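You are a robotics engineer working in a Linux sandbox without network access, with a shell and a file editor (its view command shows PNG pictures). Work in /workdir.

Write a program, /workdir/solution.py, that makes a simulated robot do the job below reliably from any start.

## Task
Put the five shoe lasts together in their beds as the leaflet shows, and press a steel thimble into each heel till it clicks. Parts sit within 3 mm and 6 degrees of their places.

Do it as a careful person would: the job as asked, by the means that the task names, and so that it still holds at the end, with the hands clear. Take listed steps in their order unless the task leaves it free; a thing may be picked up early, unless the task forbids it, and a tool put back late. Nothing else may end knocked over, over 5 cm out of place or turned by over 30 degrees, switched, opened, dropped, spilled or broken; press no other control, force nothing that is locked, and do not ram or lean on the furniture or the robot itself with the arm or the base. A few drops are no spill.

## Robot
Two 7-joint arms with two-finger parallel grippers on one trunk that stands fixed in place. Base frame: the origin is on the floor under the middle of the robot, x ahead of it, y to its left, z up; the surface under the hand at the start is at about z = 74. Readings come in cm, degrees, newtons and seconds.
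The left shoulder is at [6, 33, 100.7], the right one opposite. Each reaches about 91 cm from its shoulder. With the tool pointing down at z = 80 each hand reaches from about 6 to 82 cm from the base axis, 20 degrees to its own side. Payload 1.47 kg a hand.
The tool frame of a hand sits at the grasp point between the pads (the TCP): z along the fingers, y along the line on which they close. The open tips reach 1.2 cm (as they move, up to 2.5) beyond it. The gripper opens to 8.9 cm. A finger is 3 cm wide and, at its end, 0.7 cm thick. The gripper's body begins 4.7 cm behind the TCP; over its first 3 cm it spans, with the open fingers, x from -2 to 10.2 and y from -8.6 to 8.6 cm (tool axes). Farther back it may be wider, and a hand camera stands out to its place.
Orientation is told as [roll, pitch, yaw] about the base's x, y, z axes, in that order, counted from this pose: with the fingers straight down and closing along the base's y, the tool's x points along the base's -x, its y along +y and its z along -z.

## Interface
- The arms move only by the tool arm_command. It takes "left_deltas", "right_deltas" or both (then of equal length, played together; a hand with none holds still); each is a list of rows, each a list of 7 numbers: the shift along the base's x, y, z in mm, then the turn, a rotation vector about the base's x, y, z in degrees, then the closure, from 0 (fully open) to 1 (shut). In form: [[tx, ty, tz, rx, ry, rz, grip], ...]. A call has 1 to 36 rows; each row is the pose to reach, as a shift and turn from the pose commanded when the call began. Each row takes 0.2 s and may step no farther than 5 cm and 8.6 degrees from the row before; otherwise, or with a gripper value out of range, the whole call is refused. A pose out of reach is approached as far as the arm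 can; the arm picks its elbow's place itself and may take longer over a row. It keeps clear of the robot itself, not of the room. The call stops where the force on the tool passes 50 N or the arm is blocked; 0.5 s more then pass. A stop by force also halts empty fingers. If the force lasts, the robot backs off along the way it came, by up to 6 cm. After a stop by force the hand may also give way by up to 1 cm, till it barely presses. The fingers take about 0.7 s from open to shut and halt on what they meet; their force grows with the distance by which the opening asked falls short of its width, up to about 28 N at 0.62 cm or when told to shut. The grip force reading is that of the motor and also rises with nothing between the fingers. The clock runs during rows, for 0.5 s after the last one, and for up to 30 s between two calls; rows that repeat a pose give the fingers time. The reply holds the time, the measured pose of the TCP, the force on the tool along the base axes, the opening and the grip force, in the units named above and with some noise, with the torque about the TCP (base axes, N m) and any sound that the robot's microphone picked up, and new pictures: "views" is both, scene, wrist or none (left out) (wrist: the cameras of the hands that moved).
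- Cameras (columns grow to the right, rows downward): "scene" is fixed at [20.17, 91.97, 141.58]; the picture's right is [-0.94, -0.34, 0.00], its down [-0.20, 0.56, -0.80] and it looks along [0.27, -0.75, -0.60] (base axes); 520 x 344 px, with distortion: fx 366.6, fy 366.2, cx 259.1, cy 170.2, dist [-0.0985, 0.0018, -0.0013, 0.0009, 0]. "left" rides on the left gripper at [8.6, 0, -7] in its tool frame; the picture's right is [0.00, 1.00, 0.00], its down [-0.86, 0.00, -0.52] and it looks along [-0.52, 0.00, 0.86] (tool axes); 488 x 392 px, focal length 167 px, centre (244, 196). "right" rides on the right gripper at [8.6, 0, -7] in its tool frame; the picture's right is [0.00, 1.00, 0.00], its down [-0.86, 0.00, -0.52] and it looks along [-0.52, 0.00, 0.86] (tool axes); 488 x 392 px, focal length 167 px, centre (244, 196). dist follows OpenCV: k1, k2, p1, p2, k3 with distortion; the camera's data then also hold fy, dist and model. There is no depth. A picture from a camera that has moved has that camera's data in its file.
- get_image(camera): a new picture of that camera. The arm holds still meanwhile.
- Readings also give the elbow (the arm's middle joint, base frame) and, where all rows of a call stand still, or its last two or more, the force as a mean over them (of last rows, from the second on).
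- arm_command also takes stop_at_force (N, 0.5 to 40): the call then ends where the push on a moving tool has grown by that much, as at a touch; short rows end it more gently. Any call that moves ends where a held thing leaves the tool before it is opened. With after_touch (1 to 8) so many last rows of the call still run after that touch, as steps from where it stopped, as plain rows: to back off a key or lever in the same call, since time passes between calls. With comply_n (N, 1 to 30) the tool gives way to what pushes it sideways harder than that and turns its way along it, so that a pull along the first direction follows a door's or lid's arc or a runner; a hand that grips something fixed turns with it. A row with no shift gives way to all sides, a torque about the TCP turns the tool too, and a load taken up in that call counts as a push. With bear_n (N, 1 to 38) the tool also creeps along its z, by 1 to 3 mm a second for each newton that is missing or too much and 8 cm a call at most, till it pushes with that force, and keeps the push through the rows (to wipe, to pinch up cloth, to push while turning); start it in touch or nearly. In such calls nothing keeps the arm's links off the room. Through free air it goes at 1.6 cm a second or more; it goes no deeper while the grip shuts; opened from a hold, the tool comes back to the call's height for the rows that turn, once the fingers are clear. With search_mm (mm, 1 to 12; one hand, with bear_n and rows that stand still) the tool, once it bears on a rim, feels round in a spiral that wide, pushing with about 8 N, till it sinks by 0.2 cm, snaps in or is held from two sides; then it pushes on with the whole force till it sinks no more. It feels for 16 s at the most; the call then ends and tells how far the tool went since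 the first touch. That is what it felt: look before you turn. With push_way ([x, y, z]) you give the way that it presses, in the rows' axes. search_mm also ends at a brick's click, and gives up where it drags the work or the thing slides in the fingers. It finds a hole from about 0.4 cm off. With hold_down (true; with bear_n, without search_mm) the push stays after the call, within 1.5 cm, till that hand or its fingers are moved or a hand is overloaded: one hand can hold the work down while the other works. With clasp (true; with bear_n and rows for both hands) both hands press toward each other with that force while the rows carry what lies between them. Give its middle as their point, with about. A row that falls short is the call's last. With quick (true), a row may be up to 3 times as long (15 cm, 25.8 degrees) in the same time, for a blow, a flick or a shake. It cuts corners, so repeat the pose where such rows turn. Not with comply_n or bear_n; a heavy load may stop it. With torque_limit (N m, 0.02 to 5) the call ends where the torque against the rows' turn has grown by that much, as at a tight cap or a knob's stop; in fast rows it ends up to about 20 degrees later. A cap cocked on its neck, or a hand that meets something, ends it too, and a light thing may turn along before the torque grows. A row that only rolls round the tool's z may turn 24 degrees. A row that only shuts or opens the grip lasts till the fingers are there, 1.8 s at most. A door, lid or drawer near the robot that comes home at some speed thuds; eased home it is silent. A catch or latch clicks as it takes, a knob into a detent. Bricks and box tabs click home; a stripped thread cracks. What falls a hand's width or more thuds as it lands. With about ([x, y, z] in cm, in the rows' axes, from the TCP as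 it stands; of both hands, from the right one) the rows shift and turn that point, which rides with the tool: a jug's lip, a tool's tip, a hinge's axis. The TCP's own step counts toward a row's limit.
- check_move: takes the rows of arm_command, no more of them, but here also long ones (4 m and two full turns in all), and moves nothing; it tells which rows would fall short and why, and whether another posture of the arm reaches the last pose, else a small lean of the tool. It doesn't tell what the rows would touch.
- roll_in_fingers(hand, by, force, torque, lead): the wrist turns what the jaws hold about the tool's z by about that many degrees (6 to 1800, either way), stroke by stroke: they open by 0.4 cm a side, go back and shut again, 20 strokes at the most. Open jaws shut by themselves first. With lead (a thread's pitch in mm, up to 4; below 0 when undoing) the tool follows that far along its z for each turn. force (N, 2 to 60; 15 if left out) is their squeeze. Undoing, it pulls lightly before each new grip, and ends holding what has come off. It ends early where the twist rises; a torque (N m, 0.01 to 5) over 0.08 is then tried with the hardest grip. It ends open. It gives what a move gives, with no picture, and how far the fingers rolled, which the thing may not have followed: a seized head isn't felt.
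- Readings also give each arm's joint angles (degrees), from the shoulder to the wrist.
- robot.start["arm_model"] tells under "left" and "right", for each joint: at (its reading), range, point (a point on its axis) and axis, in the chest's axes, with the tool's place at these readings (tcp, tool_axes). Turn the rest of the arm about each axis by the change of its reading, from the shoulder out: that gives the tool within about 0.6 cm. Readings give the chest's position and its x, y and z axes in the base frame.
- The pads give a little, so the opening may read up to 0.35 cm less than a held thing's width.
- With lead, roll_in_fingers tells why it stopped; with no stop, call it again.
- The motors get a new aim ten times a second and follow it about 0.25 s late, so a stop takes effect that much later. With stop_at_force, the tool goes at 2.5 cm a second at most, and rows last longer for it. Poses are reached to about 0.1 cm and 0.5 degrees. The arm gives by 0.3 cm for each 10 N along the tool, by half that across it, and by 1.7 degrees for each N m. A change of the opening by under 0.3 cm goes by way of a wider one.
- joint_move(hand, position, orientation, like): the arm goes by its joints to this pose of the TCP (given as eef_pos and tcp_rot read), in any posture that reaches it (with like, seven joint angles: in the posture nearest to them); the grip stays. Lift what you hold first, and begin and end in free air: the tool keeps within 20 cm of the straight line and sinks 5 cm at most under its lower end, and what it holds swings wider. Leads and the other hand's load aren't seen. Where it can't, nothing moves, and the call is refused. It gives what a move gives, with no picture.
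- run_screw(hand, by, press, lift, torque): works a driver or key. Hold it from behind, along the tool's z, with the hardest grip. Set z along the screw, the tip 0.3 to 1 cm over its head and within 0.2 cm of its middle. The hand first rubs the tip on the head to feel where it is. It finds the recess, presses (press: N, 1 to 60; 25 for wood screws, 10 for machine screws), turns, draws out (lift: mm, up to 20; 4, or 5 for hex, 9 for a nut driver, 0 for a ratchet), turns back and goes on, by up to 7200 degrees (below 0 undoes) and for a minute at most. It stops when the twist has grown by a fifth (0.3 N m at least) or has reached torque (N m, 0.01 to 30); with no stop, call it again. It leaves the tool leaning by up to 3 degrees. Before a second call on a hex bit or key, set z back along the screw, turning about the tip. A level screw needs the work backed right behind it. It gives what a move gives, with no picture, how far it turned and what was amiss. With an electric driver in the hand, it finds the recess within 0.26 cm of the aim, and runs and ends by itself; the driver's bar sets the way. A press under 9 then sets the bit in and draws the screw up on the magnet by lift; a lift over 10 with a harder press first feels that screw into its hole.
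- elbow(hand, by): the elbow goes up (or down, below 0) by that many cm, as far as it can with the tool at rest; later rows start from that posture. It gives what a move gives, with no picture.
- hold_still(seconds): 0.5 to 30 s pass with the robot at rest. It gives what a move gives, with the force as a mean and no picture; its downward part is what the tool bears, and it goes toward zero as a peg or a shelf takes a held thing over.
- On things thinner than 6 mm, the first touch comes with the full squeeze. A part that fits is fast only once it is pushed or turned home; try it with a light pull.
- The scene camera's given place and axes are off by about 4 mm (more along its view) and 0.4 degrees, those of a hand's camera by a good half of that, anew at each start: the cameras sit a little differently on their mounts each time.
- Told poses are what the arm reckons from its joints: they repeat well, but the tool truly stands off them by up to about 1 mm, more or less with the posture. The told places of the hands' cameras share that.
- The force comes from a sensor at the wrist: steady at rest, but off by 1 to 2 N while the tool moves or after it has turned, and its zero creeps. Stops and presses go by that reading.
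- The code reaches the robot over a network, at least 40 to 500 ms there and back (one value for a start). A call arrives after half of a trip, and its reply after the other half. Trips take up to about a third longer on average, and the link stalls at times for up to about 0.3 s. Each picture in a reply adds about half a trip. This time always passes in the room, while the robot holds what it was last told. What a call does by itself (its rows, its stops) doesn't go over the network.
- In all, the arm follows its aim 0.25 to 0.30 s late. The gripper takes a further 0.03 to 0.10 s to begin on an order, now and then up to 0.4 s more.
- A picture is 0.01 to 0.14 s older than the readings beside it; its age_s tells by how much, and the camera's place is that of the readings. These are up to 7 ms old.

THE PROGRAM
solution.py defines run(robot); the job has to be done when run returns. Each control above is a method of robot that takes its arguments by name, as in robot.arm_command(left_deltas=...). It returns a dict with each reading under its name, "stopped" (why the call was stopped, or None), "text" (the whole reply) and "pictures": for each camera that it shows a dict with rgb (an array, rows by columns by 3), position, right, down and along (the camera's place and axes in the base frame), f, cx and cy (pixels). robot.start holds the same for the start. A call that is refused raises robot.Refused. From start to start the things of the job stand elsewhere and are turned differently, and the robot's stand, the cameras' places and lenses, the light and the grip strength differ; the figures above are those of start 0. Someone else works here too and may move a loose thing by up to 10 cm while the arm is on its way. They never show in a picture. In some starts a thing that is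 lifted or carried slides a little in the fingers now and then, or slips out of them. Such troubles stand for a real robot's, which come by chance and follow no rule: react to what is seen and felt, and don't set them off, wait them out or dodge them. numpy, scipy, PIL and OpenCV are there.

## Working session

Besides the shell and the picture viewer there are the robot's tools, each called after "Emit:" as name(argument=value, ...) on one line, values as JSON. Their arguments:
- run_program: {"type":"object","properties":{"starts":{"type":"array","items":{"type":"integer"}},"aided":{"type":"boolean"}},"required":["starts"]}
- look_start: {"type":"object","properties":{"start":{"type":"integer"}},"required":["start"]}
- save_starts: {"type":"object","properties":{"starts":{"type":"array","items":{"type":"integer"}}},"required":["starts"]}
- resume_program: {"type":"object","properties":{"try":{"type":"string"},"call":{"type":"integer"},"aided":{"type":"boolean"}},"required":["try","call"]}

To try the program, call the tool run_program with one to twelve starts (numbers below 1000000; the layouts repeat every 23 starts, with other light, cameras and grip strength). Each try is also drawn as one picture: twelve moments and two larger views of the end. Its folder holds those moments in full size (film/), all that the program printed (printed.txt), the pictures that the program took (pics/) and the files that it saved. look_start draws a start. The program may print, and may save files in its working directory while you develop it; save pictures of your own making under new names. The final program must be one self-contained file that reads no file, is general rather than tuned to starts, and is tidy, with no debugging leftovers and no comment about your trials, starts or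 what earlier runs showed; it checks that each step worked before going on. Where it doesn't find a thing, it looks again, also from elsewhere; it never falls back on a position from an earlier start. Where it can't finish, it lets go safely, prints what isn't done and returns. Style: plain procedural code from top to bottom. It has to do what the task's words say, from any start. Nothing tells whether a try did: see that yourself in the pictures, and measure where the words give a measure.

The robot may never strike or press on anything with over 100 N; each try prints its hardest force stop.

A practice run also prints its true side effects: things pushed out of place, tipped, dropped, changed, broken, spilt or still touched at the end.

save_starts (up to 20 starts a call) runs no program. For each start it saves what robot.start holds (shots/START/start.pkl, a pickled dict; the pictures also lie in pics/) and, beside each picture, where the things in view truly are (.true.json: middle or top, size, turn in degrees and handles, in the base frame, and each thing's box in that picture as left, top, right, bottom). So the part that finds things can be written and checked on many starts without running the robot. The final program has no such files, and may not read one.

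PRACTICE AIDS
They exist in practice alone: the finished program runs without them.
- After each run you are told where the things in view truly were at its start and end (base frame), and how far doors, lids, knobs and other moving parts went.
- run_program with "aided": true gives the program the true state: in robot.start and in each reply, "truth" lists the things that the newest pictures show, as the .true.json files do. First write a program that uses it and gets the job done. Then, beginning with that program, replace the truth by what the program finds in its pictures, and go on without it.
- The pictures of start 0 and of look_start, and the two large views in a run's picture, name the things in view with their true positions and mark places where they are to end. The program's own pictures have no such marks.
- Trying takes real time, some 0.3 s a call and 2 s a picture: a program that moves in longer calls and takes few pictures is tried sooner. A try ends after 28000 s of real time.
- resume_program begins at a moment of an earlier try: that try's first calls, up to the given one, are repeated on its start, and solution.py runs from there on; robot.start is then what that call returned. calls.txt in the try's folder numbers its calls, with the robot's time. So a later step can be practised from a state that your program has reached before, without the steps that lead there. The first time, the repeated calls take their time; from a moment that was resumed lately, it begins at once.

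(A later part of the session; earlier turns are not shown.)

```bash
cd /workdir && cat src/e_small.py src/f_plan.py
```

```text
# ---------------------------------------------------------------- finding the leaflet, other things and thimbles

def fused_maps(views, points, flattest=0.6):
    """What the views agree on at a level grid: edges, the sheen of steel, and the share that shows colour or wood.

    An edge is a complex number at twice the angle of its normal."""
    cell = norm(points[1, 0] - points[0, 0])
    edges, sheen, coloured, weights = np.zeros((4,) + points.shape[:2])
    for view in views:
        pixels = project(view, points)
        parts = grown((view["labels"] >= 0) & (view["labels"] != WOOD) & (norm(chroma(view["image"])) > 30), 1)
        level = sample(masked(np.log(view["image"] + 20), (view["hidden"] | parts)[..., None]), pixels)
        rows, columns = np.gradient(cv2.GaussianBlur(level, (0, 0), 0.08 / cell), cell, axis=(0, 1))
        slope = rows + 1j * columns
        edge = slope.mean(-1) ** 2 + 4 * (slope[..., 2] - slope[..., 0]) ** 2
        steepness = unit(place_of(view["camera"]) - points)[..., 2]
        weight = np.isfinite(edge) * np.clip((steepness - flattest) / 0.2, 0, 1)
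        edge = np.nan_to_num(edge)
        edges = edges + weight * edge / (abs(edge) + 0.06)
        sheen += weight * np.nan_to_num(3 * level[..., 2] - 2 * level[..., 1])
        coloured += weight * (sample((view["labels"] >= 0).astype(np.float32), pixels) > 0.5)
        weights += weight
    return edges / np.maximum(weights, 1), sheen / np.maximum(weights, 1e-3), coloured / np.maximum(weights, 1e-3)


def correlate(values, kernel):
    """The real part of a map's correlation with a kernel."""
    return sum(cv2.filter2D(part(values).astype(np.float32), -1, part(kernel).astype(np.float32),
                            borderType=cv2.BORDER_CONSTANT)
               for part in ((np.real, np.imag) if np.iscomplexobj(values) else (np.real,)))


def kernel_plane(half, cell):
    steps = np.arange(-round(half / cell), round(half / cell) + 1) * cell
    return steps[:, None] + 1j * steps


def mean_kernel(mask):
    return mask / mask.sum()


def find_leaflet(job, views):
    """The leaflet's pose, from the straight edge at its foot, or None."""
    cell = 0.15
    behind_plate = at_height(grid(np.arange(12, 40, cell), np.arange(-44, 44, cell)), TABLE - BED_FLOOR)
    points = apply(job["plate"], behind_plate)
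    edges = fused_maps(views, points, 0.4)[0]
    best, pose = 0.25, None
    for yaw in np.arange(-12, 12.1, 0.5):
        spin = np.exp(1j * np.radians(yaw))
        plane = kernel_plane(26, cell) / spin
        line, within = abs(plane.real) < 0.2, abs(plane.imag) < LEAFLET[0, 1]
        kernel = mean_kernel(line & within) - 0.3 * mean_kernel(line & ~within)
        score = correlate(edges, (kernel - mean_kernel(within & (abs(plane.real + 1.4) < 0.8))) * spin ** 2)
        if score.max() > best:
            middle = behind_plate[np.unravel_index(score.argmax(), score.shape)]
            best, pose = score.max(), job["plate"] @ shift(middle) @ turn(yaw * Z)
    return pose


def find_clutter(job, views):
    """Obstacles round the thimble block and all else of wood or colour that is no part of a last."""
    points = bench_points(job, 0.1, TABLE + BLOCK_HEIGHT)
    channels = []
    for view in views:
        known = silhouette(view, job["leaflet"], [LEAFLET])
        for thing in job["things"]:
            if thing["pose"] is not None:
                known |= grown(silhouette(view, thing["pose"], thing["pieces"]), 3)
        channels.append(masked(view["labels"] >= 0, known))
    filled = mean_seen(top_down(views, channels, points)) > 0.75
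    filled &= (depth_within(job, PLATE_CORNERS, points) < -0.5) & (depth_within(job, BENCH_CORNERS, points) > 1)
    filled = cv2.morphologyEx(filled.astype(np.uint8), cv2.MORPH_CLOSE, np.ones((5, 5)))
    clutter = []
    for outline in cv2.findContours(filled, cv2.RETR_EXTERNAL, cv2.CHAIN_APPROX_NONE)[0]:
        (x, y), size, yaw = cv2.minAreaRect(points[outline[:, 0, 1], outline[:, 0, 0], :2].astype(np.float32))
        if min(size) > 1.8:
            margin, height = (0, BLOCK_HEIGHT) if max(size) > 15 else (0.6, 3.2)
            half = np.divide(size, 2) + margin
            clutter.append(solid(shift((x, y, TABLE)) @ turn(yaw * Z), box_corners((*-half, 0), (*half, height))))
    return clutter


def thimble_scores(views, floor_points):
    """Yields how much each grid point looks like a standing thimble, and like one lying along each heading."""
    plane = kernel_plane(3, norm(floor_points[1, 0] - floor_points[0, 0]))
    ring = mean_kernel((abs(plane) > 0.25) & (abs(plane) < FLANGE_RADIUS + 0.1)) * np.exp(2j * np.angle(plane))
    edges, _, coloured = fused_maps(views, floor_points + THIMBLE_LENGTH * Z)
    yield None, 2.2 * correlate(edges, ring) - correlate(coloured, mean_kernel(abs(plane) < 0.7)) - 0.5
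    edges, sheen, coloured = fused_maps(views, floor_points + (THIMBLE_RADIUS + 0.2) * Z)
    for heading in range(0, 180, 10):
        spin = np.exp(1j * np.radians(heading))
        along, aside = (plane / spin).real, (plane / spin).imag
        zones = ((0, 1.2, 0, 0.35), (0, 1, 0.8, 0.2), (0, 1, -0.8, 0.2), (1.8, 0.3, 0, 0.35), (-1.8, 0.3, 0, 0.35))
        zones = [mean_kernel((abs(along - x) < length) & (abs(aside - y) < width)) for x, length, y, width in zones]
        middle, left, right, front, back = (correlate(sheen, zone) for zone in zones)
        ridge = np.minimum(middle - np.maximum(left, right), 2 * (middle - (front + back) / 2))
        grain = correlate(edges, -mean_kernel((abs(along) < 1.2) & (abs(aside) < 0.7)) * spin ** 2)
        yield heading, 2 * np.sqrt(np.clip(ridge, 0, 0.4)) * grain - 2 * correlate(coloured, zones[0])


def thimble_guesses(job, views, near=None, radius=0):
    """Scores and rough poses of what look like loose thimbles, best first."""
    model, guesses = new_thing("thimble"), []
    solids = obstacles(job, None, [thing for thing in job["things"] if thing["kind"] == "thimble"])
    for floor in (TABLE, PLATE_TOP - 0.2):
        points = bench_points(job, 0.125, floor, near, radius)
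        on_plate = depth_within(job, PLATE_CORNERS, points) > -0.5
        usable = (on_plate == (floor > TABLE)) & (depth_within(job, BENCH_CORNERS, points) > 0)
        if not usable.any():
            continue
        left, top, width, height = cv2.boundingRect(grown(usable, 20).astype(np.uint8))
        points, usable = (values[top:top + height, left:left + width] for values in (points, usable))
        headings, scores = zip(*thimble_scores(views, points))
        best = np.max(scores, 0) * usable
        for row, column in np.argwhere((best > 0.2) & (best == cv2.dilate(best, np.ones((15, 15))))):
            heading = headings[np.argmax([score[row, column] for score in scores])]
            pose = resting_pose(job, model, RESTS["thimble"][heading is not None], heading or 0, points[row, column])
            if ball_clearance(solids, apply(pose, model["centre"])[None], 0) > 0.2:
                guesses.append((best[row, column], pose))
    return sorted(guesses, key=lambda guess: -guess[0])


def thimble_marks(view, thing, pose):
    """Points and normals of a thimble's outline, and of the rims of the end that faces the camera."""
    points, _, normals = contour(view, thing, pose)
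    eye = apply(np.linalg.inv(pose), place_of(view["camera"]))
    rims = [circle(THIMBLE_RADIUS, 0, 16)] if unit(eye)[2] < -0.4 else []
    if unit(eye - THIMBLE_LENGTH * Z)[2] > 0.4:
        rims = [circle(FLANGE_RADIUS, THIMBLE_LENGTH), circle(BORE_RADIUS, THIMBLE_LENGTH, 16)]
    return np.concatenate([points] + rims), np.concatenate(
        [normals] + [outline_normals(project(view, apply(pose, rim))) for rim in rims])


def fit_thimble(thing, views, start, freedoms, frame=None):
    """The pose near the start with the clearest edges on the thimble's marks, and their clarity from 0 to 1.

    Each freedom is the largest change (shifts and turns in the given frame) to try along one direction."""
    frame = shift(apply(start, thing["centre"])) if frame is None else frame
    slopes = []
    for view in views:
        level = cv2.GaussianBlur(np.log(view["image"] + 20), (0, 0), 0.6)
        level = np.dstack([level.mean(2), 2 * (level[..., 2] - level[..., 1])])
        slopes.append(masked(np.dstack(np.gradient(level, axis=(1, 0))), view["hidden"][..., None]))
    values, pose, clarity = np.zeros(6), start, 0
    for scale, count in ((1, 15), (0.2, 7), (0.06, 7)):
        tries = grid(*[np.linspace(-scale, scale, count)] * len(freedoms)).reshape(-1, len(freedoms))
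        tries = values + tries @ np.array(freedoms, float)
        poses = frame @ shift(tries[:, :3]) @ turn(tries[:, 3:]) @ np.linalg.inv(frame) @ start
        scores = []
        for view, slope in zip(views, slopes):
            points, normals = thimble_marks(view, thing, pose)
            seen = sample(slope, project(view, apply_each(poses, points)))
            square = norm(seen[..., :2] * normals[:, :1] + seen[..., 2:] * normals[:, 1:]) ** 2
            whole = dot(seen, seen)
            scores.append((1.5 * square - 0.5 * whole) / (whole + 0.04 * np.sqrt(whole) + 1e-9))
        scores = mean_seen(np.concatenate(scores, 1), 1)
        values, pose, clarity = tries[scores.argmax()], poses[scores.argmax()], scores.max()
    return pose, clarity


def refine_thimble(job, thing, views, rough):
    """A resting thimble's pose, with its flange at the end where it fits better, and the fit's clarity."""
    spot = apply(rough, thing["centre"])
    heading = angle_about(X, rough[:3, 2] * (1, 1, 0), Z)
    if abs(tilt_of(rough) - 90) < 45:
        starts, freedoms = ((1, heading), (1, heading + 180)), np.diag([0.6, 0.6, 0, 0, 0, 20])[[0, 1, 5]]
    else:
        starts, freedoms = ((0, 0), (2, 0)), np.diag([0.5, 0.5, 0, 0, 0, 0])[:2]
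    fits = [fit_thimble(thing, views, resting_pose(job, thing, RESTS["thimble"][rest], yaw, spot), freedoms)
            for rest, yaw in starts]
    thing["quality"] = [fit[1] for fit in fits]
    return max(fits, key=lambda fit: fit[1])


# ---------------------------------------------------------------- planning grips

STAGING_COST = 35  # of setting a thing down on the way and gripping it anew
RELEASE = 1.0  # how much the fingers open to let go
PITCHES = (0, -10, 10, -20, 20, -30, 30, -38, 38, -45, 45, -52, 52)
SKEWS = (0, -12, 12, -24, 24)
ROLLS = (0, -12, 12, -24, 24, -32, 32)


def grip_poses(point, closing, pitch, width, under):
    """Tool poses, leaning about their closing lines, whose pads cover the point and reach so far below it."""
    down = unit(across(-Z, closing))
    level = np.cross(closing, down)
    poses = shift(0 * closing)
    poses[:, :3, :3] = np.stack([level, closing, down], -1)
    slope, lower = np.tan(np.radians(np.maximum(abs(pitch), 0.01))), np.where(pitch > 0, -1, 1)
    covered = np.minimum(under / slope, 3 * np.hypot(1, slope) - under * slope)
    corner = point + under * down + lower * level * (covered - under * slope) / 2
    corner -= down * np.maximum((width / 2 + 0.7) * abs(closing[:, 2:]) - 0.1 * width, 0) / -down[:, 2:]
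    return shift(corner) @ poses @ turn(pitch * Y) @ shift(-1.5 * lower * X - tip_reach(width) * Z)


def grip_options(thing):
    """Costs, widths, whether the pads meet the thing squarely, and tool poses of the ways to grip it."""
    options = []
    for point, line, width, under, cost in GRIPS[thing["kind"]]:
        stretch = np.ones(3) if thing["kind"] == "thimble" else 1 + np.r_[BED_GROWTH, 0] * (thing["size"] - 2)
        point, width = apply(thing["pose"], point * stretch), width * norm(line * stretch)
        line = thing["pose"][:3, :3] @ line
        is_round = thing["kind"] == "thimble" and abs(thing["pose"][2, 2]) > 0.9
        choices = grid((1, -1), range(0, 180, 15) if is_round else SKEWS, ROLLS[:1] if is_round else ROLLS, PITCHES)
        sign, skew, roll, pitch = choices.reshape(-1, 4).T[..., None]
        closing = sign * apply_each(turn(skew * Z) @ turn(roll * unit(np.cross(line, Z))), line[None])[:, 0]
        usable = abs(closing[:, 2]) < 0.6
        amiss = (abs(skew) * (not is_round) + 2 * abs(roll))[usable, 0]
        if usable.any():
            options.append((float(cost) + amiss, width + 0 * amiss, amiss == 0,
                            grip_poses(point, closing[usable], pitch[usable], width, under)))
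    return [np.concatenate(column) for column in zip(*options)]


def posture_cost(solids, hand, paths):
    """The cost of each row of tool poses: it grows with their lean and near the end of the reach."""
    joints, spare, elbow, wrist = solve_arm(hand, paths)
    spare = spare.min(-1)
    usable = (spare > 0) & (np.ptp(joints[..., 6], axis=-1) < 60) & (arm_clearance(solids, elbow, wrist).min(-1) > 0.5)
    cost = (angle_between(paths[..., 0, :3, 2], -Z) / 12) ** 2 + 5 * np.maximum(2 - spare, 0)
    return np.where(usable, cost + np.maximum(abs(joints[..., 6]).max(-1) - 140, 0) / 2, np.inf)


def crowding_cost(solids, path, gap):
    """Grows as the hand comes near things. It may come near bench and plate, but not touch them."""
    if hand_clearance(solids[:2], path, gap).min() < 0.05:
        return np.inf
    room = hand_clearance(solids[2:], path, gap).min()
    return 6 / (min(room, 1.3) + 0.2) - 4 if room > 0.03 else np.inf


def way_in(poses, distances):
    """Tool poses backed off along the fingers."""
    return poses[..., None, :, :] @ shift(np.outer(distances, -Z))


def way_up(poses, distances):
    return shift(np.outer(distances, Z)) @ poses[..., None, :, :]


def plan_put(solids, hand, grip, width, goals):
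    """The cost of the best of the goal poses for a thing that is held so, and that pose."""
    paths = way_up(goals @ np.linalg.inv(grip), (0, 1, 2.5, 4.5, 6.5))
    costs = posture_cost(solids, hand, paths[:, ::4])
    least, best = np.inf, None
    for i in np.argsort(costs):
        if costs[i] < least:
            cost = costs[i] + crowding_cost(solids, paths[i], min(width + RELEASE, OPEN))
            if cost < least:
                least, best = cost, goals[i]
    return least, best


def plan_pick(job, thing, goals, limit=np.inf, staging_cost=STAGING_COST):
    """The cheapest way to grip a thing, counting what it costs to bring it to one of the goals; or None."""
    costs, widths, square, poses = grip_options(thing)
    for failed in thing["failed"]:
        costs += 25 * (abs(poses - failed)[:, :3, :3].max((1, 2)) < 0.4)
    paths = way_in(poses, (0, 1, 2, 3.5, 5, 7))
    ends = np.concatenate([paths[:, ::5], way_up(poses, [3])], 1)
    solids = {hand: obstacles(job, hand, [thing]) for hand in HANDS}
    costs[~square] += staging_cost
    costs = np.array([costs + posture_cost(solids[hand], hand, ends) for hand in HANDS])
    own = [solid(thing["pose"], piece) for piece in thing["pieces"]]
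    best = None
    for side, i in zip(*np.unravel_index(np.argsort(costs, None), costs.shape)):
        if costs[side, i] >= limit:
            break
        hand = HANDS[side]
        cost, opening = min((costs[side, i] + crowding_cost(solids[hand] + own, paths[i], opening), opening)
                            for opening in np.minimum(widths[i] + np.array([1.2, 2, 3.2]), OPEN))
        onward = np.inf
        if cost < limit and square[i]:
            onward, _ = plan_put(solids[hand], hand, np.linalg.inv(poses[i]) @ thing["pose"], widths[i], goals)
            cost += min(onward, staging_cost)
        if cost < limit:
            limit = cost
            best = {"cost": cost, "hand": hand, "pose": poses[i], "opening": opening, "width": widths[i],
                    "square": square[i], "direct": onward < staging_cost}
    return best
```

```bash
cd /workdir && cat src/g_survey.py src/dev.py
```

```text
# ---------------------------------------------------------------- surveying the bench

def new_job(robot):
    things = [new_thing(kind, size) for kind in ("forepart", "heel", "thimble") for size in range(len(COLOURS))]
    job = {"robot": robot, "readings": {}, "things": things, "plate": None, "leaflet": None, "clutter": [],
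           "closure": dict.fromkeys(HANDS, 0.0), "clicks": 0}
    for name, count in (("arm_offset", 3), ("tool_offset", 3), ("mount_error", 6)):
        job[name] = {hand: np.zeros(count) for hand in HANDS}
    note(job, robot.start)
    return job


def look_from(job, hand, poses):
    """Take a picture from each of the tool poses that the hand can get to."""
    views = []
    solids = obstacles(job, hand)
    for pose in poses:
        here = tool_pose(job, hand)
        if solve_arm(hand, pose)[1] < 0 or clearance(solids, hand, pose[None], finger_gap(job, hand))[0] < 1:
            continue
        line = shift(np.linspace(place_of(here) - place_of(pose), 0, 12)) @ pose
        joints, spare, _, _ = solve_arm(hand, line)
        straight = (views and norm(turn_between(here, pose)) < 3 and spare.min() > 0 and np.ptp(joints[:, 6]) < 90
                    and clearance(solids, hand, line, finger_gap(job, hand)).min() > 1)
        if straight or go(job, hand, pose):
            move_to(job, hand, pose, speed=15)
            views.append(look(job, hand))
    return views


def sweep_poses(job, hand):
    """Tool poses from which the camera covers this hand's half of the bench."""
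    stations = [(-14, y) for y in (-3, 9, 21, 33)] + [(8, y) for y in (35, 22, 9, -4)]
    poses = []
    for x, y in stations:
        pose = job["plate"] @ upright_tool((x, SIDE[hand] * (y + 8.6), 16), SIDE[hand] * 90)
        nearer = shift(np.outer(np.arange(20), -X)) @ pose
        poses.append(nearer[np.argmax(solve_arm(hand, nearer)[1] > 1)])
    return poses


def calibration_poses(job, hand):
    """Tool poses that show the plate with the camera turned and tilted in different ways."""
    stations = (((-4, 3, 12), 0, 0), ((-7, -1, 10), -90, -20), ((-6, 5, 10), 180, 10))
    return [job["plate"] @ upright_tool((x, SIDE[hand] * y, z), SIDE[hand] * yaw) @ turn(tilt * Y)
            for (x, y, z), yaw, tilt in stations]


def overviews(job):
    """Yields pairs of pictures of the bench: those of the start, then others from high above it."""
    yield [make_view(job, hand, job["robot"].start["pictures"][hand]) for hand in HANDS]
    for ahead, aside in ((40, 22), (52, 18)):
        for hand in HANDS:
            move_by(job, hand, (ahead, SIDE[hand] * aside, TABLE + 32) - place_of(tool_pose(job, hand)))
        yield [look(job, hand) for hand in HANDS]


def survey(job, overview):
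    """Find the plate, calibrate on it and find everything on the bench. Tells whether the plate was found."""
    job["plate"] = find_plate(overview)
    if job["plate"] is None:
        return False
    job["leaflet"] = job["plate"] @ shift((15, 0, TABLE - BED_FLOOR))
    views = []
    for hand in HANDS[::-1]:
        views += look_from(job, hand, sweep_poses(job, hand)) + look_from(job, hand, calibration_poses(job, hand))
    if not calibrate(job, views):
        return False
    leaflet = find_leaflet(job, views)
    if leaflet is not None:
        job["leaflet"] = leaflet
    for thing in job["things"]:
        if thing["kind"] != "thimble":
            thing["pose"] = find_part(job, thing, views)
    job["clutter"] = find_clutter(job, views)
    find_thimbles(job, views)
    return True


def part(job, kind, size):
    return next(thing for thing in job["things"] if (thing["kind"], thing["size"]) == (kind, size))


def thimbles(job):
    return [thing for thing in job["things"] if thing["kind"] == "thimble"]


def find_thimbles(job, views, near=None, radius=0):
    """Give the thimbles that are not accounted for the poses of those that the views show."""
    for score, rough in thimble_guesses(job, views, near, radius):
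        lost = [thing for thing in thimbles(job) if thing["pose"] is None]
        if not lost:
            return
        spot = apply(rough, lost[0]["centre"])
        if score > 0.45 and all(thing["pose"] is None or norm(centre_of(thing) - spot) > 2 for thing in thimbles(job)):
            pose, clarity = refine_thimble(job, lost[0], best_views(views, spot, 4), rough)
            if score * clarity > 0.26:
                lost[0]["pose"] = pose
                say("thimble", score, clarity, np.array(lost[0]["quality"]), centre_of(lost[0]), pose[:3, 2])


def look_round(job, spot):
    """Three pictures of a spot from different sides."""
    yaw, lean = grid(range(0, 360, 30), (0, 15, 30)).reshape(-1, 2).T[..., None]
    options = []
    for hand, height in itertools.product(HANDS, (12, 17)):
        outward = unit((spot - SHOULDER[hand]) * (1, 1, 0))
        poses = shift(spot) @ turn(lean * np.cross(outward, Z)) @ turn(yaw * Z) @ POINT_DOWN
        rows = poses[:, None] @ shift([(-5, -7, -height), (-1, 0, 1 - height), (-5, 7, -height)])
        solids = obstacles(job, hand)
        costs = posture_cost(solids, hand, rows) + height + norm(place_of(tool_pose(job, hand)) - spot) / 10
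        costs[hand_clearance(solids, rows, OPEN).min(1) < 1.5] = np.inf
        options.append((costs.min(), hand, rows[costs.argmin()]))
    _, hand, poses = min(options, key=lambda option: option[0])
    return look_from(job, hand, poses)


# ---------------------------------------------------------------- keeping track of things

def loose_things(job):
    return [thing for thing in job["things"] if not thing["seated"]]


def lose(thing):
    if thing["pose"] is not None:
        thing["last_seen"] = centre_of(thing)
    thing["pose"], thing["seated"] = None, False


def presence(job, thing, view):
    """How clearly the picture shows a thing where it is known to lie: 1 or near it, 0, or NaN if out of sight."""
    shape = silhouette(view, thing["pose"], thing["pieces"])
    if thing["kind"] != "thimble":
        view = part_view(job, thing, view)
        sure = shape & ~view["unsure"]
        return (view["own"] | (view["coarse"][0] > 14))[sure].mean() if sure.sum() > max(300, shape.sum() / 2) else np.nan
    covered = view["hidden"] | np.pad(np.zeros(np.subtract(shape.shape, 8), bool), 4, constant_values=True)
    for part in job["things"]:
        if part["kind"] != "thimble" and part["pose"] is not None:
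            covered |= silhouette(view, part["pose"], part["pieces"])
    if not shape.any() or covered[shape].any() or norm(centre_of(thing) - place_of(view["camera"])) > 30:
        return np.nan
    return min(fit_thimble(thing, [view], thing["pose"], np.diag([0.3, 0.3, 0, 0, 0, 0])[:2])[1] / 0.35, 1)


def moved_things(job, views, spot):
    """The loose things round a spot that the pictures do not show where they were known to lie."""
    near = [thing for thing in loose_things(job) if thing["pose"] is not None and norm(centre_of(thing) - spot) < 22]
    shares = [np.array([presence(job, thing, view) for view in views]) for thing in near]
    return [thing for thing, share in zip(near, shares) if np.isfinite(share).any() and mean_seen(share) < 0.7]


def check_place(job, thing, view):
    """Bring a thing's pose up to date from one picture. Tells whether it lies where it was known to lie."""
    if thing["kind"] == "thimble":
        if abs(thing["pose"][2, 2]) > 0.9:
            pose, quality = fit_thimble(thing, [view], thing["pose"], np.diag([0.6, 0.6, 0, 0, 0, 0])[:2])
        else:
            pose, quality = refine_thimble(job, thing, [view], thing["pose"])
            say("ends", np.array(thing["quality"]))
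        there = quality > 0.33
    else:
        quality, pose = settle_on(job, thing, [part_view(job, thing, view)], thing["pose"], True)
        there = quality > 0.55
    say("check", thing["name"], quality, place_of(pose) - place_of(thing["pose"]))
    if there:
        thing["pose"] = pose
    return there


def in_its_place(job, thing, pose):
    goal = bed_pose(job, thing["size"])
    return norm(apply(pose - goal, thing["centre"])) < 0.3 and norm(turn_between(goal, pose)) < 6


def check_seat(job, thing, views):
    """Measure whether a part that was put into its bed sits in its place. One view does not tell its height."""
    views = [part_view(job, thing, view) for view in views]
    goal = bed_pose(job, thing["size"])
    level, quality = fit_outline(job, thing, views, goal, (0.3, 0.3, 0.01, 0.01, 0.01, 3))
    pose = level
    if len(views) > 1:
        pose, quality = fit_outline(job, thing, views, goal, (0.3, 0.3, 0.1, 1, 1, 3))
    say("seat", thing["name"], len(views), quality, apply(pose - goal, thing["centre"]), turn_between(goal, pose))
    if quality > 0.4 and in_its_place(job, thing, pose):
        thing["pose"], thing["seated"] = level, True
    else:
        lose(thing)


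def find_lost(job, views, near=None, radius=0):
    if not views:
        return
    for thing in job["things"]:
        if thing["pose"] is None and thing["kind"] != "thimble":
            thing["pose"] = find_part(job, thing, views)
            thing["seated"] = thing["pose"] is not None and in_its_place(job, thing, thing["pose"])
            report(job, thing, "found")
    if any(thing["pose"] is None for thing in thimbles(job)):
        find_thimbles(job, views, near, radius)


def look_again(job, spot):
    """Bring the poses of the things round a spot up to date."""
    spot = at_height(spot[:2], TABLE + 2)
    views = look_round(job, spot)
    for thing in moved_things(job, views, spot):
        say("MOVED", thing["name"])
        lose(thing)
    for thing in job["things"]:
        if thing["seated"] and thing["kind"] != "thimble" and norm(centre_of(thing) - spot) < 12:
            if len(best_views(views, centre_of(thing), 3)) > 1:
                check_seat(job, thing, views)
    find_lost(job, views, spot, 20)


def search(job, thing):
    """Look for a lost thing where it was last seen, then all over the bench, then spot by spot from other sides."""
    if thing["pose"] is None and thing["last_seen"] is not None:
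        look_again(job, thing["last_seen"])
    if thing["pose"] is None:
        find_lost(job, [view for hand in HANDS for view in look_from(job, hand, sweep_poses(job, hand))])
    spots = bench_points(job, 18, TABLE).reshape(-1, 3)
    for spot in sorted(spots, key=lambda spot: 0 if thing["last_seen"] is None else norm(spot - thing["last_seen"])):
        if thing["pose"] is None:
            look_again(job, spot)
    thing["missing"] = thing["pose"] is None



# ---- development only
import pickle, time
SHOTS=[];TIMES={}
class Spy:
    def __init__(s,r): s.r=r; s.start=r.start; s.Refused=r.Refused; s.truth=r.start.get('truth'); s.n=0
    def __getattr__(s,name):
        def f(**k):
            t=time.time(); s.n+=1
            try: r=getattr(s.r,name)(**k)
            except s.Refused as e: print('REFUSED',name,e); raise
            finally: TIMES.setdefault(name,[]).append(time.time()-t)
            if r.get('stopped'): print('  [%d] stop:'%s.n,[r[h+'_eef_pos'] for h in HANDS if h+' hand' in r['stopped']],r['stopped'][8:90])
            for key in r:
                if 'heard' in key and r[key]: print('  [%d]'%s.n,key,r[key])
            if r.get('truth') and r.get('pictures'): s.truth=r['truth']
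            return r
        return f
_make_view=make_view
def make_view(job,hand,picture):
    v=_make_view(job,hand,picture)
    SHOTS.append(dict(hand=hand,picture=picture,gap=v['gap'],truth=job['robot'].truth,tag=job.get('tag'),call=job['robot'].n)); v['n']=len(SHOTS)-1
    return v
def dump(job=None):
    pickle.dump(SHOTS,open('shots.pkl','wb'))
    if job: pickle.dump({k:v for k,v in job.items() if k in('arm_offset','mount_error','plate')},open('job.pkl','wb'))
    print({k:(len(v),round(sum(v))) for k,v in TIMES.items()})
np.set_printoptions(precision=2,suppress=True,linewidth=200)
def say(*a): print(*[round(float(x),2) if isinstance(x,float) else {k:(round(float(v),2) if isinstance(v,float) else str(v)) for k,v in x.items()} if isinstance(x,dict) else x for x in a])
def report(job,th,tag):
    if th['pose'] is None: print('   shot',len(SHOTS)-1,tag,th['name'],'lost');return
    pts=th['points'];c=apply(th['pose'],(pts.min(0)+pts.max(0))/2)
    T=[t for t in job['robot'].truth or [] if t['name'].replace(' last','').replace('steel ','')==th['name']]
    SHOTS[-1].update(tag=tag,name=th['name'],pose=th['pose'])
    if T:
        t=min(T,key=lambda t:norm(c-t['centre']))
        print('   [%d] shot %d'%(job['robot'].n,len(SHOTS)-1),tag,th['name'],'est-true',c-t['centre'],'yaw %.1f/%.0f'%(angle_about(X,th['pose'][:3,0]*(1,1,0),Z),(t['yaw']+270)%360-180),'tilt %.1f/%s'%(tilt_of(th['pose']),t['tilt']),t['centre'])
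    else: print('   [%d] shot %d'%(job['robot'].n,len(SHOTS)-1),tag,th['name'],c,'tilt %.1f'%tilt_of(th['pose']))
```

```bash
cd /workdir && cat src/h_work.py
```

```text
# ---------------------------------------------------------------- picking up and holding

HOVER = 7.0  # how far back from a grip, or above a goal, the hand stops to look
LIFT = 2.5  # how far a thing is lifted before its hold is checked


def pick_up(job, thing, plan):
    """Grip and lift a thing. Gives the hold (hand, thing, and its pose in the tool frame), or None."""
    hand, spot = plan["hand"], centre_of(thing)
    say("plan", thing["name"], {k: v for k, v in plan.items() if k != "pose"}, plan["pose"][:3, 2], plan["pose"][:3, 0])
    grasp, hover = np.linalg.inv(thing["pose"]) @ plan["pose"], plan["pose"] @ shift(-HOVER * Z)
    set_gap(job, hand, plan["opening"])
    if not go(job, hand, hover):
        thing["failed"].append(plan["pose"])
        say("NO ROUTE")
        return None
    view = look(job, hand)
    if not check_place(job, thing, view):
        lose(thing)
        return None
    report(job, thing, "hover")
    if not thing["doubted"] and moved_things(job, [view], spot):
        say("NEIGHBOUR", [t["name"] for t in moved_things(job, [view], spot)])
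        thing["doubted"] = True
        look_again(job, spot)
        return None
    thing["doubted"] = False
    if norm(centre_of(thing) - spot) > 0.5 or norm(turn_between(plan["pose"], thing["pose"] @ grasp)) > 12:
        return None
    blocked = move_to(job, hand, thing["pose"] @ grasp, stop_at_force=5)["stopped"]
    if not blocked and not presence(job, thing, look_between_fingers(job, hand)) < 0.6:
        set_gap(job, hand, 0)
        gap = finger_gap(job, hand)
        hold = {"hand": hand, "thing": thing, "grip": np.linalg.inv(tool_pose(job, hand)) @ thing["pose"]}
        if abs(gap - plan["width"]) < 0.15 * plan["width"] + 0.3:
            move_by(job, hand, LIFT * Z, speed=4)
            say("gap", gap, finger_gap(job, hand))
            if finger_gap(job, hand) > gap - 0.5 and see_hold(job, hold):
                return hold
            if finger_gap(job, hand) > EMPTY:
                move_by(job, hand, -LIFT * Z, speed=0.6, stop_at_force=4)
        set_gap(job, hand, max(plan["opening"], gap + RELEASE))
    say("PICK FAILED", blocked)
    thing["failed"].append(plan["pose"])
    lose(thing)
    move_to(job, hand, hover, speed=6)
    return None


def look_between_fingers(job, hand):
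    """A picture for what lies between the fingers, which they cannot hide."""
    view = look(job, hand)
    return dict(view, hidden=view["palm"], whole=view)


def grip_point(hold):
    return apply(hold["grip"], THIMBLE_LENGTH * Z) if hold["thing"]["kind"] == "thimble" else 1.5 * Z


def line_of_sight(hold):
    return unit(grip_point(hold) - place_of(CAMERA_MOUNT))


def see_hold(job, hold):
    """Measure how the thing sits in the fingers. Gives the picture, or None if it is not seen there."""
    hand, thing = hold["hand"], hold["thing"]
    if finger_gap(job, hand) < EMPTY:
        return None
    view = look_between_fingers(job, hand)
    start, frame = view["tool"] @ hold["grip"], view["tool"] @ shift(grip_point(hold))
    if thing["kind"] == "thimble":
        slide = np.r_[np.cross(Y, line_of_sight(hold)), 0, 0, 0]
        fits = [fit_thimble(thing, [view], start, freedoms, frame)
                for freedoms in ([0.2 * slide], [slide], [slide, (0, 0, 0, 0, 40, 0)])]
        (pose, quality), _ = max(zip(fits, (0, 0.06, 0.2)), key=lambda entry: entry[0][1] - entry[1])
        good = quality > 0.18
    else:
        views = [part_view(job, thing, view)]
        pose, quality = fit_outline(job, thing, views, start, (0.3, 0.05, 0.3, 1.5, 4, 2), frame)
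        if quality < 0.7:
            wide = fit_outline(job, thing, views, start, (1, 0.3, 1, 8, 15, 12), frame, (16, 12) + REACHES)
            pose, quality = max((pose, quality), wide, key=lambda fit: fit[1])
        good = quality > 0.45 or (quality > 0.25 and overlap(views[0], thing, pose)[0] > 0.7)
    grip = np.linalg.inv(view["tool"]) @ pose
    say("hold", quality, apply(grip, thing["centre"]) - apply(hold["grip"], thing["centre"]), turn_between(hold["grip"], grip), finger_gap(job, hand))
    thing["pose"] = pose if good else start
    hold["grip"] = np.linalg.inv(view["tool"]) @ thing["pose"]
    report(job, thing, "held")
    return view["whole"] if good else None


def follow_hand(job, hold):
    hold["thing"]["pose"] = tool_pose(job, hold["hand"]) @ hold["grip"]
    return finger_gap(job, hold["hand"]) > EMPTY


def carry(job, hold, pose):
    """Bring the held thing to a pose in free air. Gives the picture of it there, or None."""
    thing = hold["thing"]
    load = apply(hold["grip"], thing["points"][::3])
    arrived = go(job, hold["hand"], pose @ np.linalg.inv(hold["grip"]), load, [thing])
    return see_hold(job, hold) if follow_hand(job, hold) and arrived else None


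def move_held(job, hold, pose, **options):
    move_to(job, hold["hand"], pose @ np.linalg.inv(hold["grip"]), **options)
    return follow_hand(job, hold)


def feel_along(job, hold, aim, path, force=3.5):
    """Lead the held thing slowly through (x, y, z, speed) in the aim's frame till it meets something."""
    rows, start = [np.zeros((1, 3))], place_of(hold["thing"]["pose"])
    for *point, speed in path:
        way = apply(aim, point) - start
        rows.append(np.linspace(rows[-1][-1], way, int(norm(way - rows[-1][-1]) / (0.2 * speed)) + 2)[1:])
    rows = np.concatenate(rows[1:])
    rows = rows[np.linspace(0, len(rows) - 1, min(len(rows), 36)).round().astype(int)]
    send(job, hold["hand"], np.c_[rows, 0 * rows], stop_at_force=force)
    return follow_hand(job, hold)


def height_over(thing, pose):
    return apply(thing["pose"] - pose, thing["centre"])[2]


def let_go(job, hold, rise):
    hand = hold["hand"]
    set_gap(job, hand, finger_gap(job, hand) + RELEASE)
    move_by(job, hand, rise * Z, speed=8)


# ---------------------------------------------------------------- putting things together

def ring_of_nudges(*radii):
    return [np.zeros(3)] * 2 + [nudge for i, radius in enumerate(radii) for nudge in circle(radius, 0, 6 * i + 6)]


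# For each kind: the way into its place as (x, y, z, speed), the force that ends it, the height under which
# it is in, and the shifts to try where it snags. The heel comes down behind the forepart and closes up to it.
WAYS_IN = {
    "forepart": (((0, 0, 1.2, 0), (0, 0, -0.25, 0.6)), 3.5, 0.22, ring_of_nudges(0.25)),
    "heel": (((-0.25, 0, 6, 0), (-0.25, 0, 5.1, 0.7), (-0.05, 0, 4.5, 0.5), (0, 0, 0.7, 1.4), (0, 0, -0.25, 0.7)),
             4.5, 0.25, ring_of_nudges(0.2)),
    "thimble": (((0, 0, 0.6, 0), (0, 0, -0.4, 0.45), (0, 0, -1.1, 0.6)), 6.5, -0.7, ring_of_nudges(0.15, 0.3))}


def plate_shift(job, view):
    """By how much the plate stands off its known place as the arm reckons it in this posture."""
    def misfit(values):
        return dot(project(view, apply(job["plate"], points) + values) - found, normals)

    values = np.zeros(3)
    for reach in (3, 2, 1.5):
        points, found, normals = bed_edges(view, view["camera"], shift(values) @ job["plate"], reach)
        values = robust_step(misfit, values, (0.04, 0.04, 0.02), reach / 4)
    say("plate", values, len(points))
    return values


def lead_in(job, hold, aim):
    """Lead the held thing into its place, trying again beside it where it snags. Tells whether it is in."""
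    thing, hand = hold["thing"], hold["hand"]
    (entry, *path), force, depth, nudges = WAYS_IN[thing["kind"]]
    for nudge in nudges:
        above = aim @ shift(entry[:3] + nudge)
        for _ in range(3):
            apart = norm(place_of(thing["pose"]) - place_of(above))
            if apart < 0.06:
                break
            if not (move_held(job, hold, above, stop_at_force=5) and (apart < 0.25 or see_hold(job, hold))):
                return False
        if not (feel_along(job, hold, aim @ shift(nudge), path, force) and see_hold(job, hold)):
            return False
        height = height_over(thing, aim)
        say("lead", nudge, place_of(np.linalg.inv(aim) @ thing["pose"]), height)
        if height < depth:
            return True
        if thing["kind"] == "thimble" and nudge is nudges[0] and abs(height) > 0.2:
            sight = line_of_sight(hold)  # the touch tells the slip along it, which the camera cannot
            hold["grip"] = shift(-np.clip(height, -0.45, 0.45) * sight / (tool_pose(job, hand)[2, :3] @ sight)) @ hold["grip"]
        move_by(job, hand, max(entry[2] - height, 0.5) * Z, speed=4)
        follow_hand(job, hold)
    return False


def seat_part(job, hold, goal):
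    """Put a forepart into its bed, or slide a heel down its forepart's dovetail. Tells whether it let go."""
    thing = hold["thing"]
    view = carry(job, hold, shift(HOVER * Z) @ goal)
    if view is None or hand_clearance(obstacles(job, None, [thing]), (goal @ np.linalg.inv(hold["grip"]))[None],
                                      finger_gap(job, hold["hand"]))[0] < -0.15:
        return False
    offset = shift(plate_shift(job, view))
    aim = offset @ goal
    if thing["kind"] == "heel":
        forepart = part(job, "forepart", thing["size"])
        if presence(job, forepart, view) < 0.6:
            lose(forepart)
            return False
        aim, _ = fit_outline(job, forepart, [part_view(job, forepart, view)], offset @ forepart["pose"],
                             (0.04, 0.04, 0.01, 0.01, 0.01, 0.5), reaches=REACHES[3:])
    if not lead_in(job, hold, aim):
        return False
    let_go(job, hold, HOVER)
    view = look(job, hold["hand"])
    check_seat(job, thing, [dict(view, camera=shift(-plate_shift(job, view)) @ view["camera"])])
    report(job, thing, "put")
    return True


def hole_pose(heel):
    """The pose of a thimble whose foot stands in the mouth of this heel's hole."""
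    return heel["pose"] @ shift(hole_mouth(heel))


def hole_shift(job, heel, view):
    """By how much the picture shows a heel's hole off its known place, or None if it does not show it."""
    def misfit(values):
        return dot(project(view, apply(heel["pose"], points) + values) - found, normals)[fall > 8]

    view, values = part_view(job, heel, view), np.zeros(3)
    for reach in REACHES[2:]:
        points, found, normals, fall = hole_edges(view, heel, shift(values) @ heel["pose"], reach)
        values = robust_step(misfit, values, (0.2, 0.2, 0.005), reach / 3)
    say("hole", values, (abs(misfit(values)) < 0.6).sum())
    return values if (abs(misfit(values)) < 0.6).sum() >= 10 else None


def seat_thimble(job, hold, goal):
    """Put a thimble into a heel's hole and press it home. Tells whether it let go."""
    thing, heel = hold["thing"], open_heel(job)
    aside = (goal @ np.linalg.inv(hold["grip"]))[:3, :3] @ np.cross(line_of_sight(hold), Y)
    sight = (goal @ np.linalg.inv(hold["grip"]))[:3, :3] @ line_of_sight(hold)
    view = carry(job, hold, shift(3.5 * Z + 2 * unit(across(aside, Z)) * (sight[2] < -0.8)) @ goal)
    if view is None:
        return False
    covered = view["hidden"] | grown(silhouette(view, thing["pose"], thing["pieces"]), 1)
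    offset = hole_shift(job, heel, dict(view, hidden=covered))
    if not lead_in(job, hold, goal if offset is None else shift(offset) @ goal):
        return False
    mouth, clicks = at_height(place_of(thing["pose"])[:2], place_of(goal)[2]), job["clicks"]
    let_go(job, hold, 2.5)
    thing["pose"] = goal @ shift((FLANGE_THICKNESS - THIMBLE_LENGTH) * Z)
    height = press_home(job, hold["hand"], mouth)
    if job["clicks"] > clicks or height > FLANGE_THICKNESS:
        thing["seated"] = heel["plugged"] = True
        heel["clicked"] = job["clicks"] > clicks
    else:
        lose(thing)
    return True


def press_home(job, hand, mouth):
    """Press on a hole with shut fingertips, ever harder, till it clicks. Gives the height at which they bore."""
    place, here = mouth + (tip_reach(0) + 2.2) * Z, tool_pose(job, hand)
    pose = shift(place) @ turn_onto(here[:3, 2], -Z) @ shift(-place_of(here)) @ here
    if norm(turn_between(here, pose)) > 15 or solve_arm(hand, pose)[1] < 3 or norm(place - place_of(here)) > 5:
        hand = min(HANDS, key=lambda arm: norm(mouth - SHOULDER[arm]))
        poses = upright_tool(place, np.arange(0, 360, 15)[:, None])
        pose = poses[np.argmin(abs(solve_arm(hand, poses)[0][:, 6]))]
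        if not go(job, hand, pose):
            return np.inf
    set_gap(job, hand, 0)
    clicks = job["clicks"]
    move_to(job, hand, pose)
    move_by(job, hand, -1.3 * Z, speed=1.5, stop_at_force=4)
    for force in (8, 14, 22, 32):
        send(job, hand, np.zeros((8, 6)), bear_n=force)
        say("press", force, place_of(tool_pose(job, hand)) - mouth - tip_reach(0) * Z, job["readings"][hand + "_contact_force"])
        if job["clicks"] > clicks:
            break
    height = place_of(tool_pose(job, hand))[2] - tip_reach(0) - mouth[2]
    move_by(job, hand, 4 * Z, speed=6)
    return height


# ---------------------------------------------------------------- setting things down on the way

def free_spots(job, hand, thing):
    """Spots of the bench with room for the thing and the fingers round it, roomiest first."""
    points = bench_points(job, 2, TABLE + 2).reshape(-1, 3)
    points = points[depth_within(job, BENCH_CORNERS, points) > 5]
    radius = 3 if thing["kind"] == "thimble" else 6
    room = ball_clearance(obstacles(job, None, [thing])[1:], points[:, None], radius)
    reach = [norm(across(points - SHOULDER[arm], Z)) for arm in (hand, OTHER[hand])]
    costs = (abs(reach[0] - 50) / 3 + np.maximum(reach[1] - 65, 0) / 4
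             - 4 * room - np.minimum(depth_within(job, BENCH_CORNERS, points), 13))
    spots = []
    for i in np.argsort(costs):
        if room[i] > 0 and len(spots) < 6 and all(norm(points[i] - spot) > 6 for spot in spots):
            spots.append(points[i])
    return spots


def resting_poses(job, thing, rest, spot):
    return np.array([resting_pose(job, thing, rest, yaw, spot) for yaw in range(0, 360, 30)])


def better_rests(thing):
    """The directions to turn down, best first, so that the thing comes to lie upright or nearer to it."""
    down, tilt = -thing["pose"][2, :3], tilt_of(thing["pose"])
    leans = [np.radians(lean) for lean in (0, 12, 24, 36) if lean <= min(tilt / 2, SAFE_LEAN[thing["kind"]])]
    rests = [unit(across(down, Z)) * np.sin(lean) - Z * np.cos(lean) for lean in leans]
    return rests + [rest for rest in RESTS[thing["kind"]][1:] if angle_between(np.array(rest), -Z) < tilt - 25]


def plan_righting(job, thing):
    """A grip with which a thing that has tipped over can be stood up, or turned part of the way; or None."""
    spots = [spot for hand in HANDS for spot in free_spots(job, hand, thing)[:2]]
    for rest in better_rests(thing) if spots else ():
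        goals = np.concatenate([resting_poses(job, thing, rest, spot) for spot in spots])
        plan = plan_pick(job, thing, goals, staging_cost=np.inf)
        if plan:
            return plan
    return None


def plan_staging(job, hold, goals, taken):
    """Where to set the held thing down so that it can be gripped anew for one of the goals; or None."""
    hand, thing = hold["hand"], hold["thing"]
    solids, held = obstacles(job, hand, [thing]), thing["pose"]
    spots = [spot for spot in free_spots(job, hand, thing) if all(norm(spot - other) > 9 for other in taken)]
    least, best = np.inf, None
    for rest in better_rests(thing) + [-held[2, :3]]:
        for spot in spots:
            poses = resting_poses(job, thing, rest, spot)
            for half in (poses[:6], poses[6:]):
                cost, thing["pose"] = plan_put(solids, hand, hold["grip"], finger_gap(job, hand), half)
                if least > 25 and cost < least:
                    plan = plan_pick(job, thing, goals, least - cost)
                    if plan:
                        least, best = cost + plan["cost"], thing["pose"]
        if best is not None:
            break
    thing["pose"] = held
    say("staging", least, None if best is None else (place_of(best), best[:3, 2]))
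    return best


def set_down(job, hold, goals, taken=()):
    """Set the held thing on the bench, away from the spots that are taken, to be found and gripped anew."""
    thing, hand = hold["thing"], hold["hand"]
    for attempt in range(7):
        if not follow_hand(job, hold):
            say("LOST", thing["name"], place_of(tool_pose(job, hand)))
            break
        pose = plan_staging(job, hold, goals, taken)
        if pose is not None:
            carry(job, hold, shift(HOVER * Z) @ pose)
            if norm(across(place_of(thing["pose"] - pose), Z)) < 3 and follow_hand(job, hold):
                move_held(job, hold, shift(Z) @ pose, stop_at_force=5)
        drop = apply(thing["pose"], thing["points"])[:, 2].min() - TABLE
        if not (follow_hand(job, hold)
                and feel_along(job, hold, shift(place_of(thing["pose"])), [(0, 0, -drop - 0.4, 0.5)])):
            continue
        if pose is not None and attempt < 6 and height_over(thing, pose) > 0.8:
            say("BLOCKED", height_over(thing, pose))
            taken = [*taken, centre_of(thing)] if attempt % 2 else taken
            move_by(job, hand, LIFT * Z, speed=6)
            continue
        let_go(job, hold, HOVER)
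        if pose is not None:
            thing["pose"] = pose
            if check_place(job, thing, look(job, hand)):
                report(job, thing, "staged")
                return
        break
    lose(thing)


# ---------------------------------------------------------------- the job

LEAFLET_ORDER = ("orange", "green", "yellow", "red", "blue")
TRIES = 14


def open_heel(job):
    return next((thing for thing in job["things"]
                 if thing["kind"] == "heel" and thing["seated"] and not thing["plugged"]), None)


def goals_of(job, thing):
    """The poses in which a thing may be let into its place."""
    if thing["kind"] != "thimble":
        return bed_pose(job, thing["size"])[None]
    heel = open_heel(job) or dict(part(job, "heel", 2), pose=bed_pose(job, 2))
    return hole_pose(heel) @ turn(np.outer(range(0, 360, 15), Z))


def make_room(job, thing, goals):
    """Set aside a loose thing that keeps the hand from this one or its place. Tells whether there is such a one."""
    spots = [centre_of(thing), place_of(goals[0])]
    least = (plan_pick(job, thing, goals) or {"cost": np.inf})["cost"]
    for other in loose_things(job):
        if other is thing or other["pose"] is None or norm(spots - centre_of(other)).min() > 15:
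            continue
        pose, other["pose"] = other["pose"], None
        helps = plan_pick(job, thing, goals, least - 10)
        other["pose"] = pose
        plan = helps and plan_pick(job, other, goals_of(job, other), staging_cost=0)
        if plan:
            say("ROOM", other["name"])
            hold = pick_up(job, other, plan)
            if hold:
                set_down(job, hold, goals_of(job, other), spots)
            return True
    return False


def advance(job, thing):
    """Bring a thing one move nearer to its place: into it, or to where it can be gripped better."""
    goals, tipped = goals_of(job, thing), tilt_of(thing["pose"]) > 35
    plan = (tipped and plan_righting(job, thing)) or plan_pick(job, thing, goals)
    if (plan is None or (thing["tries"] > 3 and not plan["direct"])) and make_room(job, thing, goals):
        return
    if plan is None:
        say("NO PLAN", thing["name"])
        lose(thing)
        return
    hold = pick_up(job, thing, plan)
    if hold is None:
        return
    hand = hold["hand"]
    _, goal = plan_put(obstacles(job, hand, [thing]), hand, hold["grip"], finger_gap(job, hand), goals)
    if goal is None or tipped or not plan["square"]:
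        set_down(job, hold, goals)
    elif not (seat_thimble if thing["kind"] == "thimble" else seat_part)(job, hold, goal):
        snagged = follow_hand(job, hold)
        set_down(job, hold, goals)
        if snagged:
            lose(thing)
            look_again(job, place_of(goal))


def next_thing(job):
    """The first thing in the leaflet's order that can be put in its place. Thimbles go from left to right."""
    foreparts, heels = ([part(job, kind, COLOURS.index(colour)) for colour in LEAFLET_ORDER]
                        for kind in ("forepart", "heel"))
    due = foreparts + [heel for heel, forepart in zip(heels, foreparts) if forepart["seated"]]
    if open_heel(job):
        due += sorted(thimbles(job), key=lambda thing: np.inf if thing["pose"] is None else -centre_of(thing)[1])
    return next((thing for thing in due if not (thing["seated"] or thing["missing"] or thing["tries"] >= TRIES)), None)


def assemble(job):
    """Put things into their places for as long as there is one to be found and worth another try."""
    for thing in job["things"]:
        thing["missing"] = False
    while True:
        for thing in job["things"]:
            if not thing["missing"]:
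                search(job, thing)
        thing = next_thing(job)
        if thing is None:
            return
        thing["tries"] += 1
        if thing["pose"] is not None:
            advance(job, thing)


def inspect(job):
    """Look over the lasts, and press again where no click was heard."""
    for size in (3, 1):
        look_again(job, place_of(bed_pose(job, size)))
    for heel in job["things"]:
        if heel["seated"] and heel["plugged"] and not heel["clicked"]:
            clicks = job["clicks"]
            press_home(job, "left", place_of(hole_pose(heel)))
            heel["clicked"] = job["clicks"] > clicks


def undone(job):
    parts = [thing for thing in job["things"] if thing["kind"] != "thimble"]
    return ([f"the {thing['name']} is not in its bed" for thing in parts if not thing["seated"]]
            + [f"no thimble has clicked into the {thing['name']}" for thing in parts
               if thing["kind"] == "heel" and not thing["clicked"]])


def run(robot):
    job = new_job(robot)
    if any(survey(job, overview) for overview in overviews(job)):
        for _ in range(3):
            assemble(job)
            inspect(job)
            if not undone(job):
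                break
        for hand in HANDS:
            park(job, hand)
    else:
        print("The plate with the beds was not found.")
    print("Not done: " + "; ".join(undone(job)) if undone(job) else "All five lasts are together, with their thimbles.")
```

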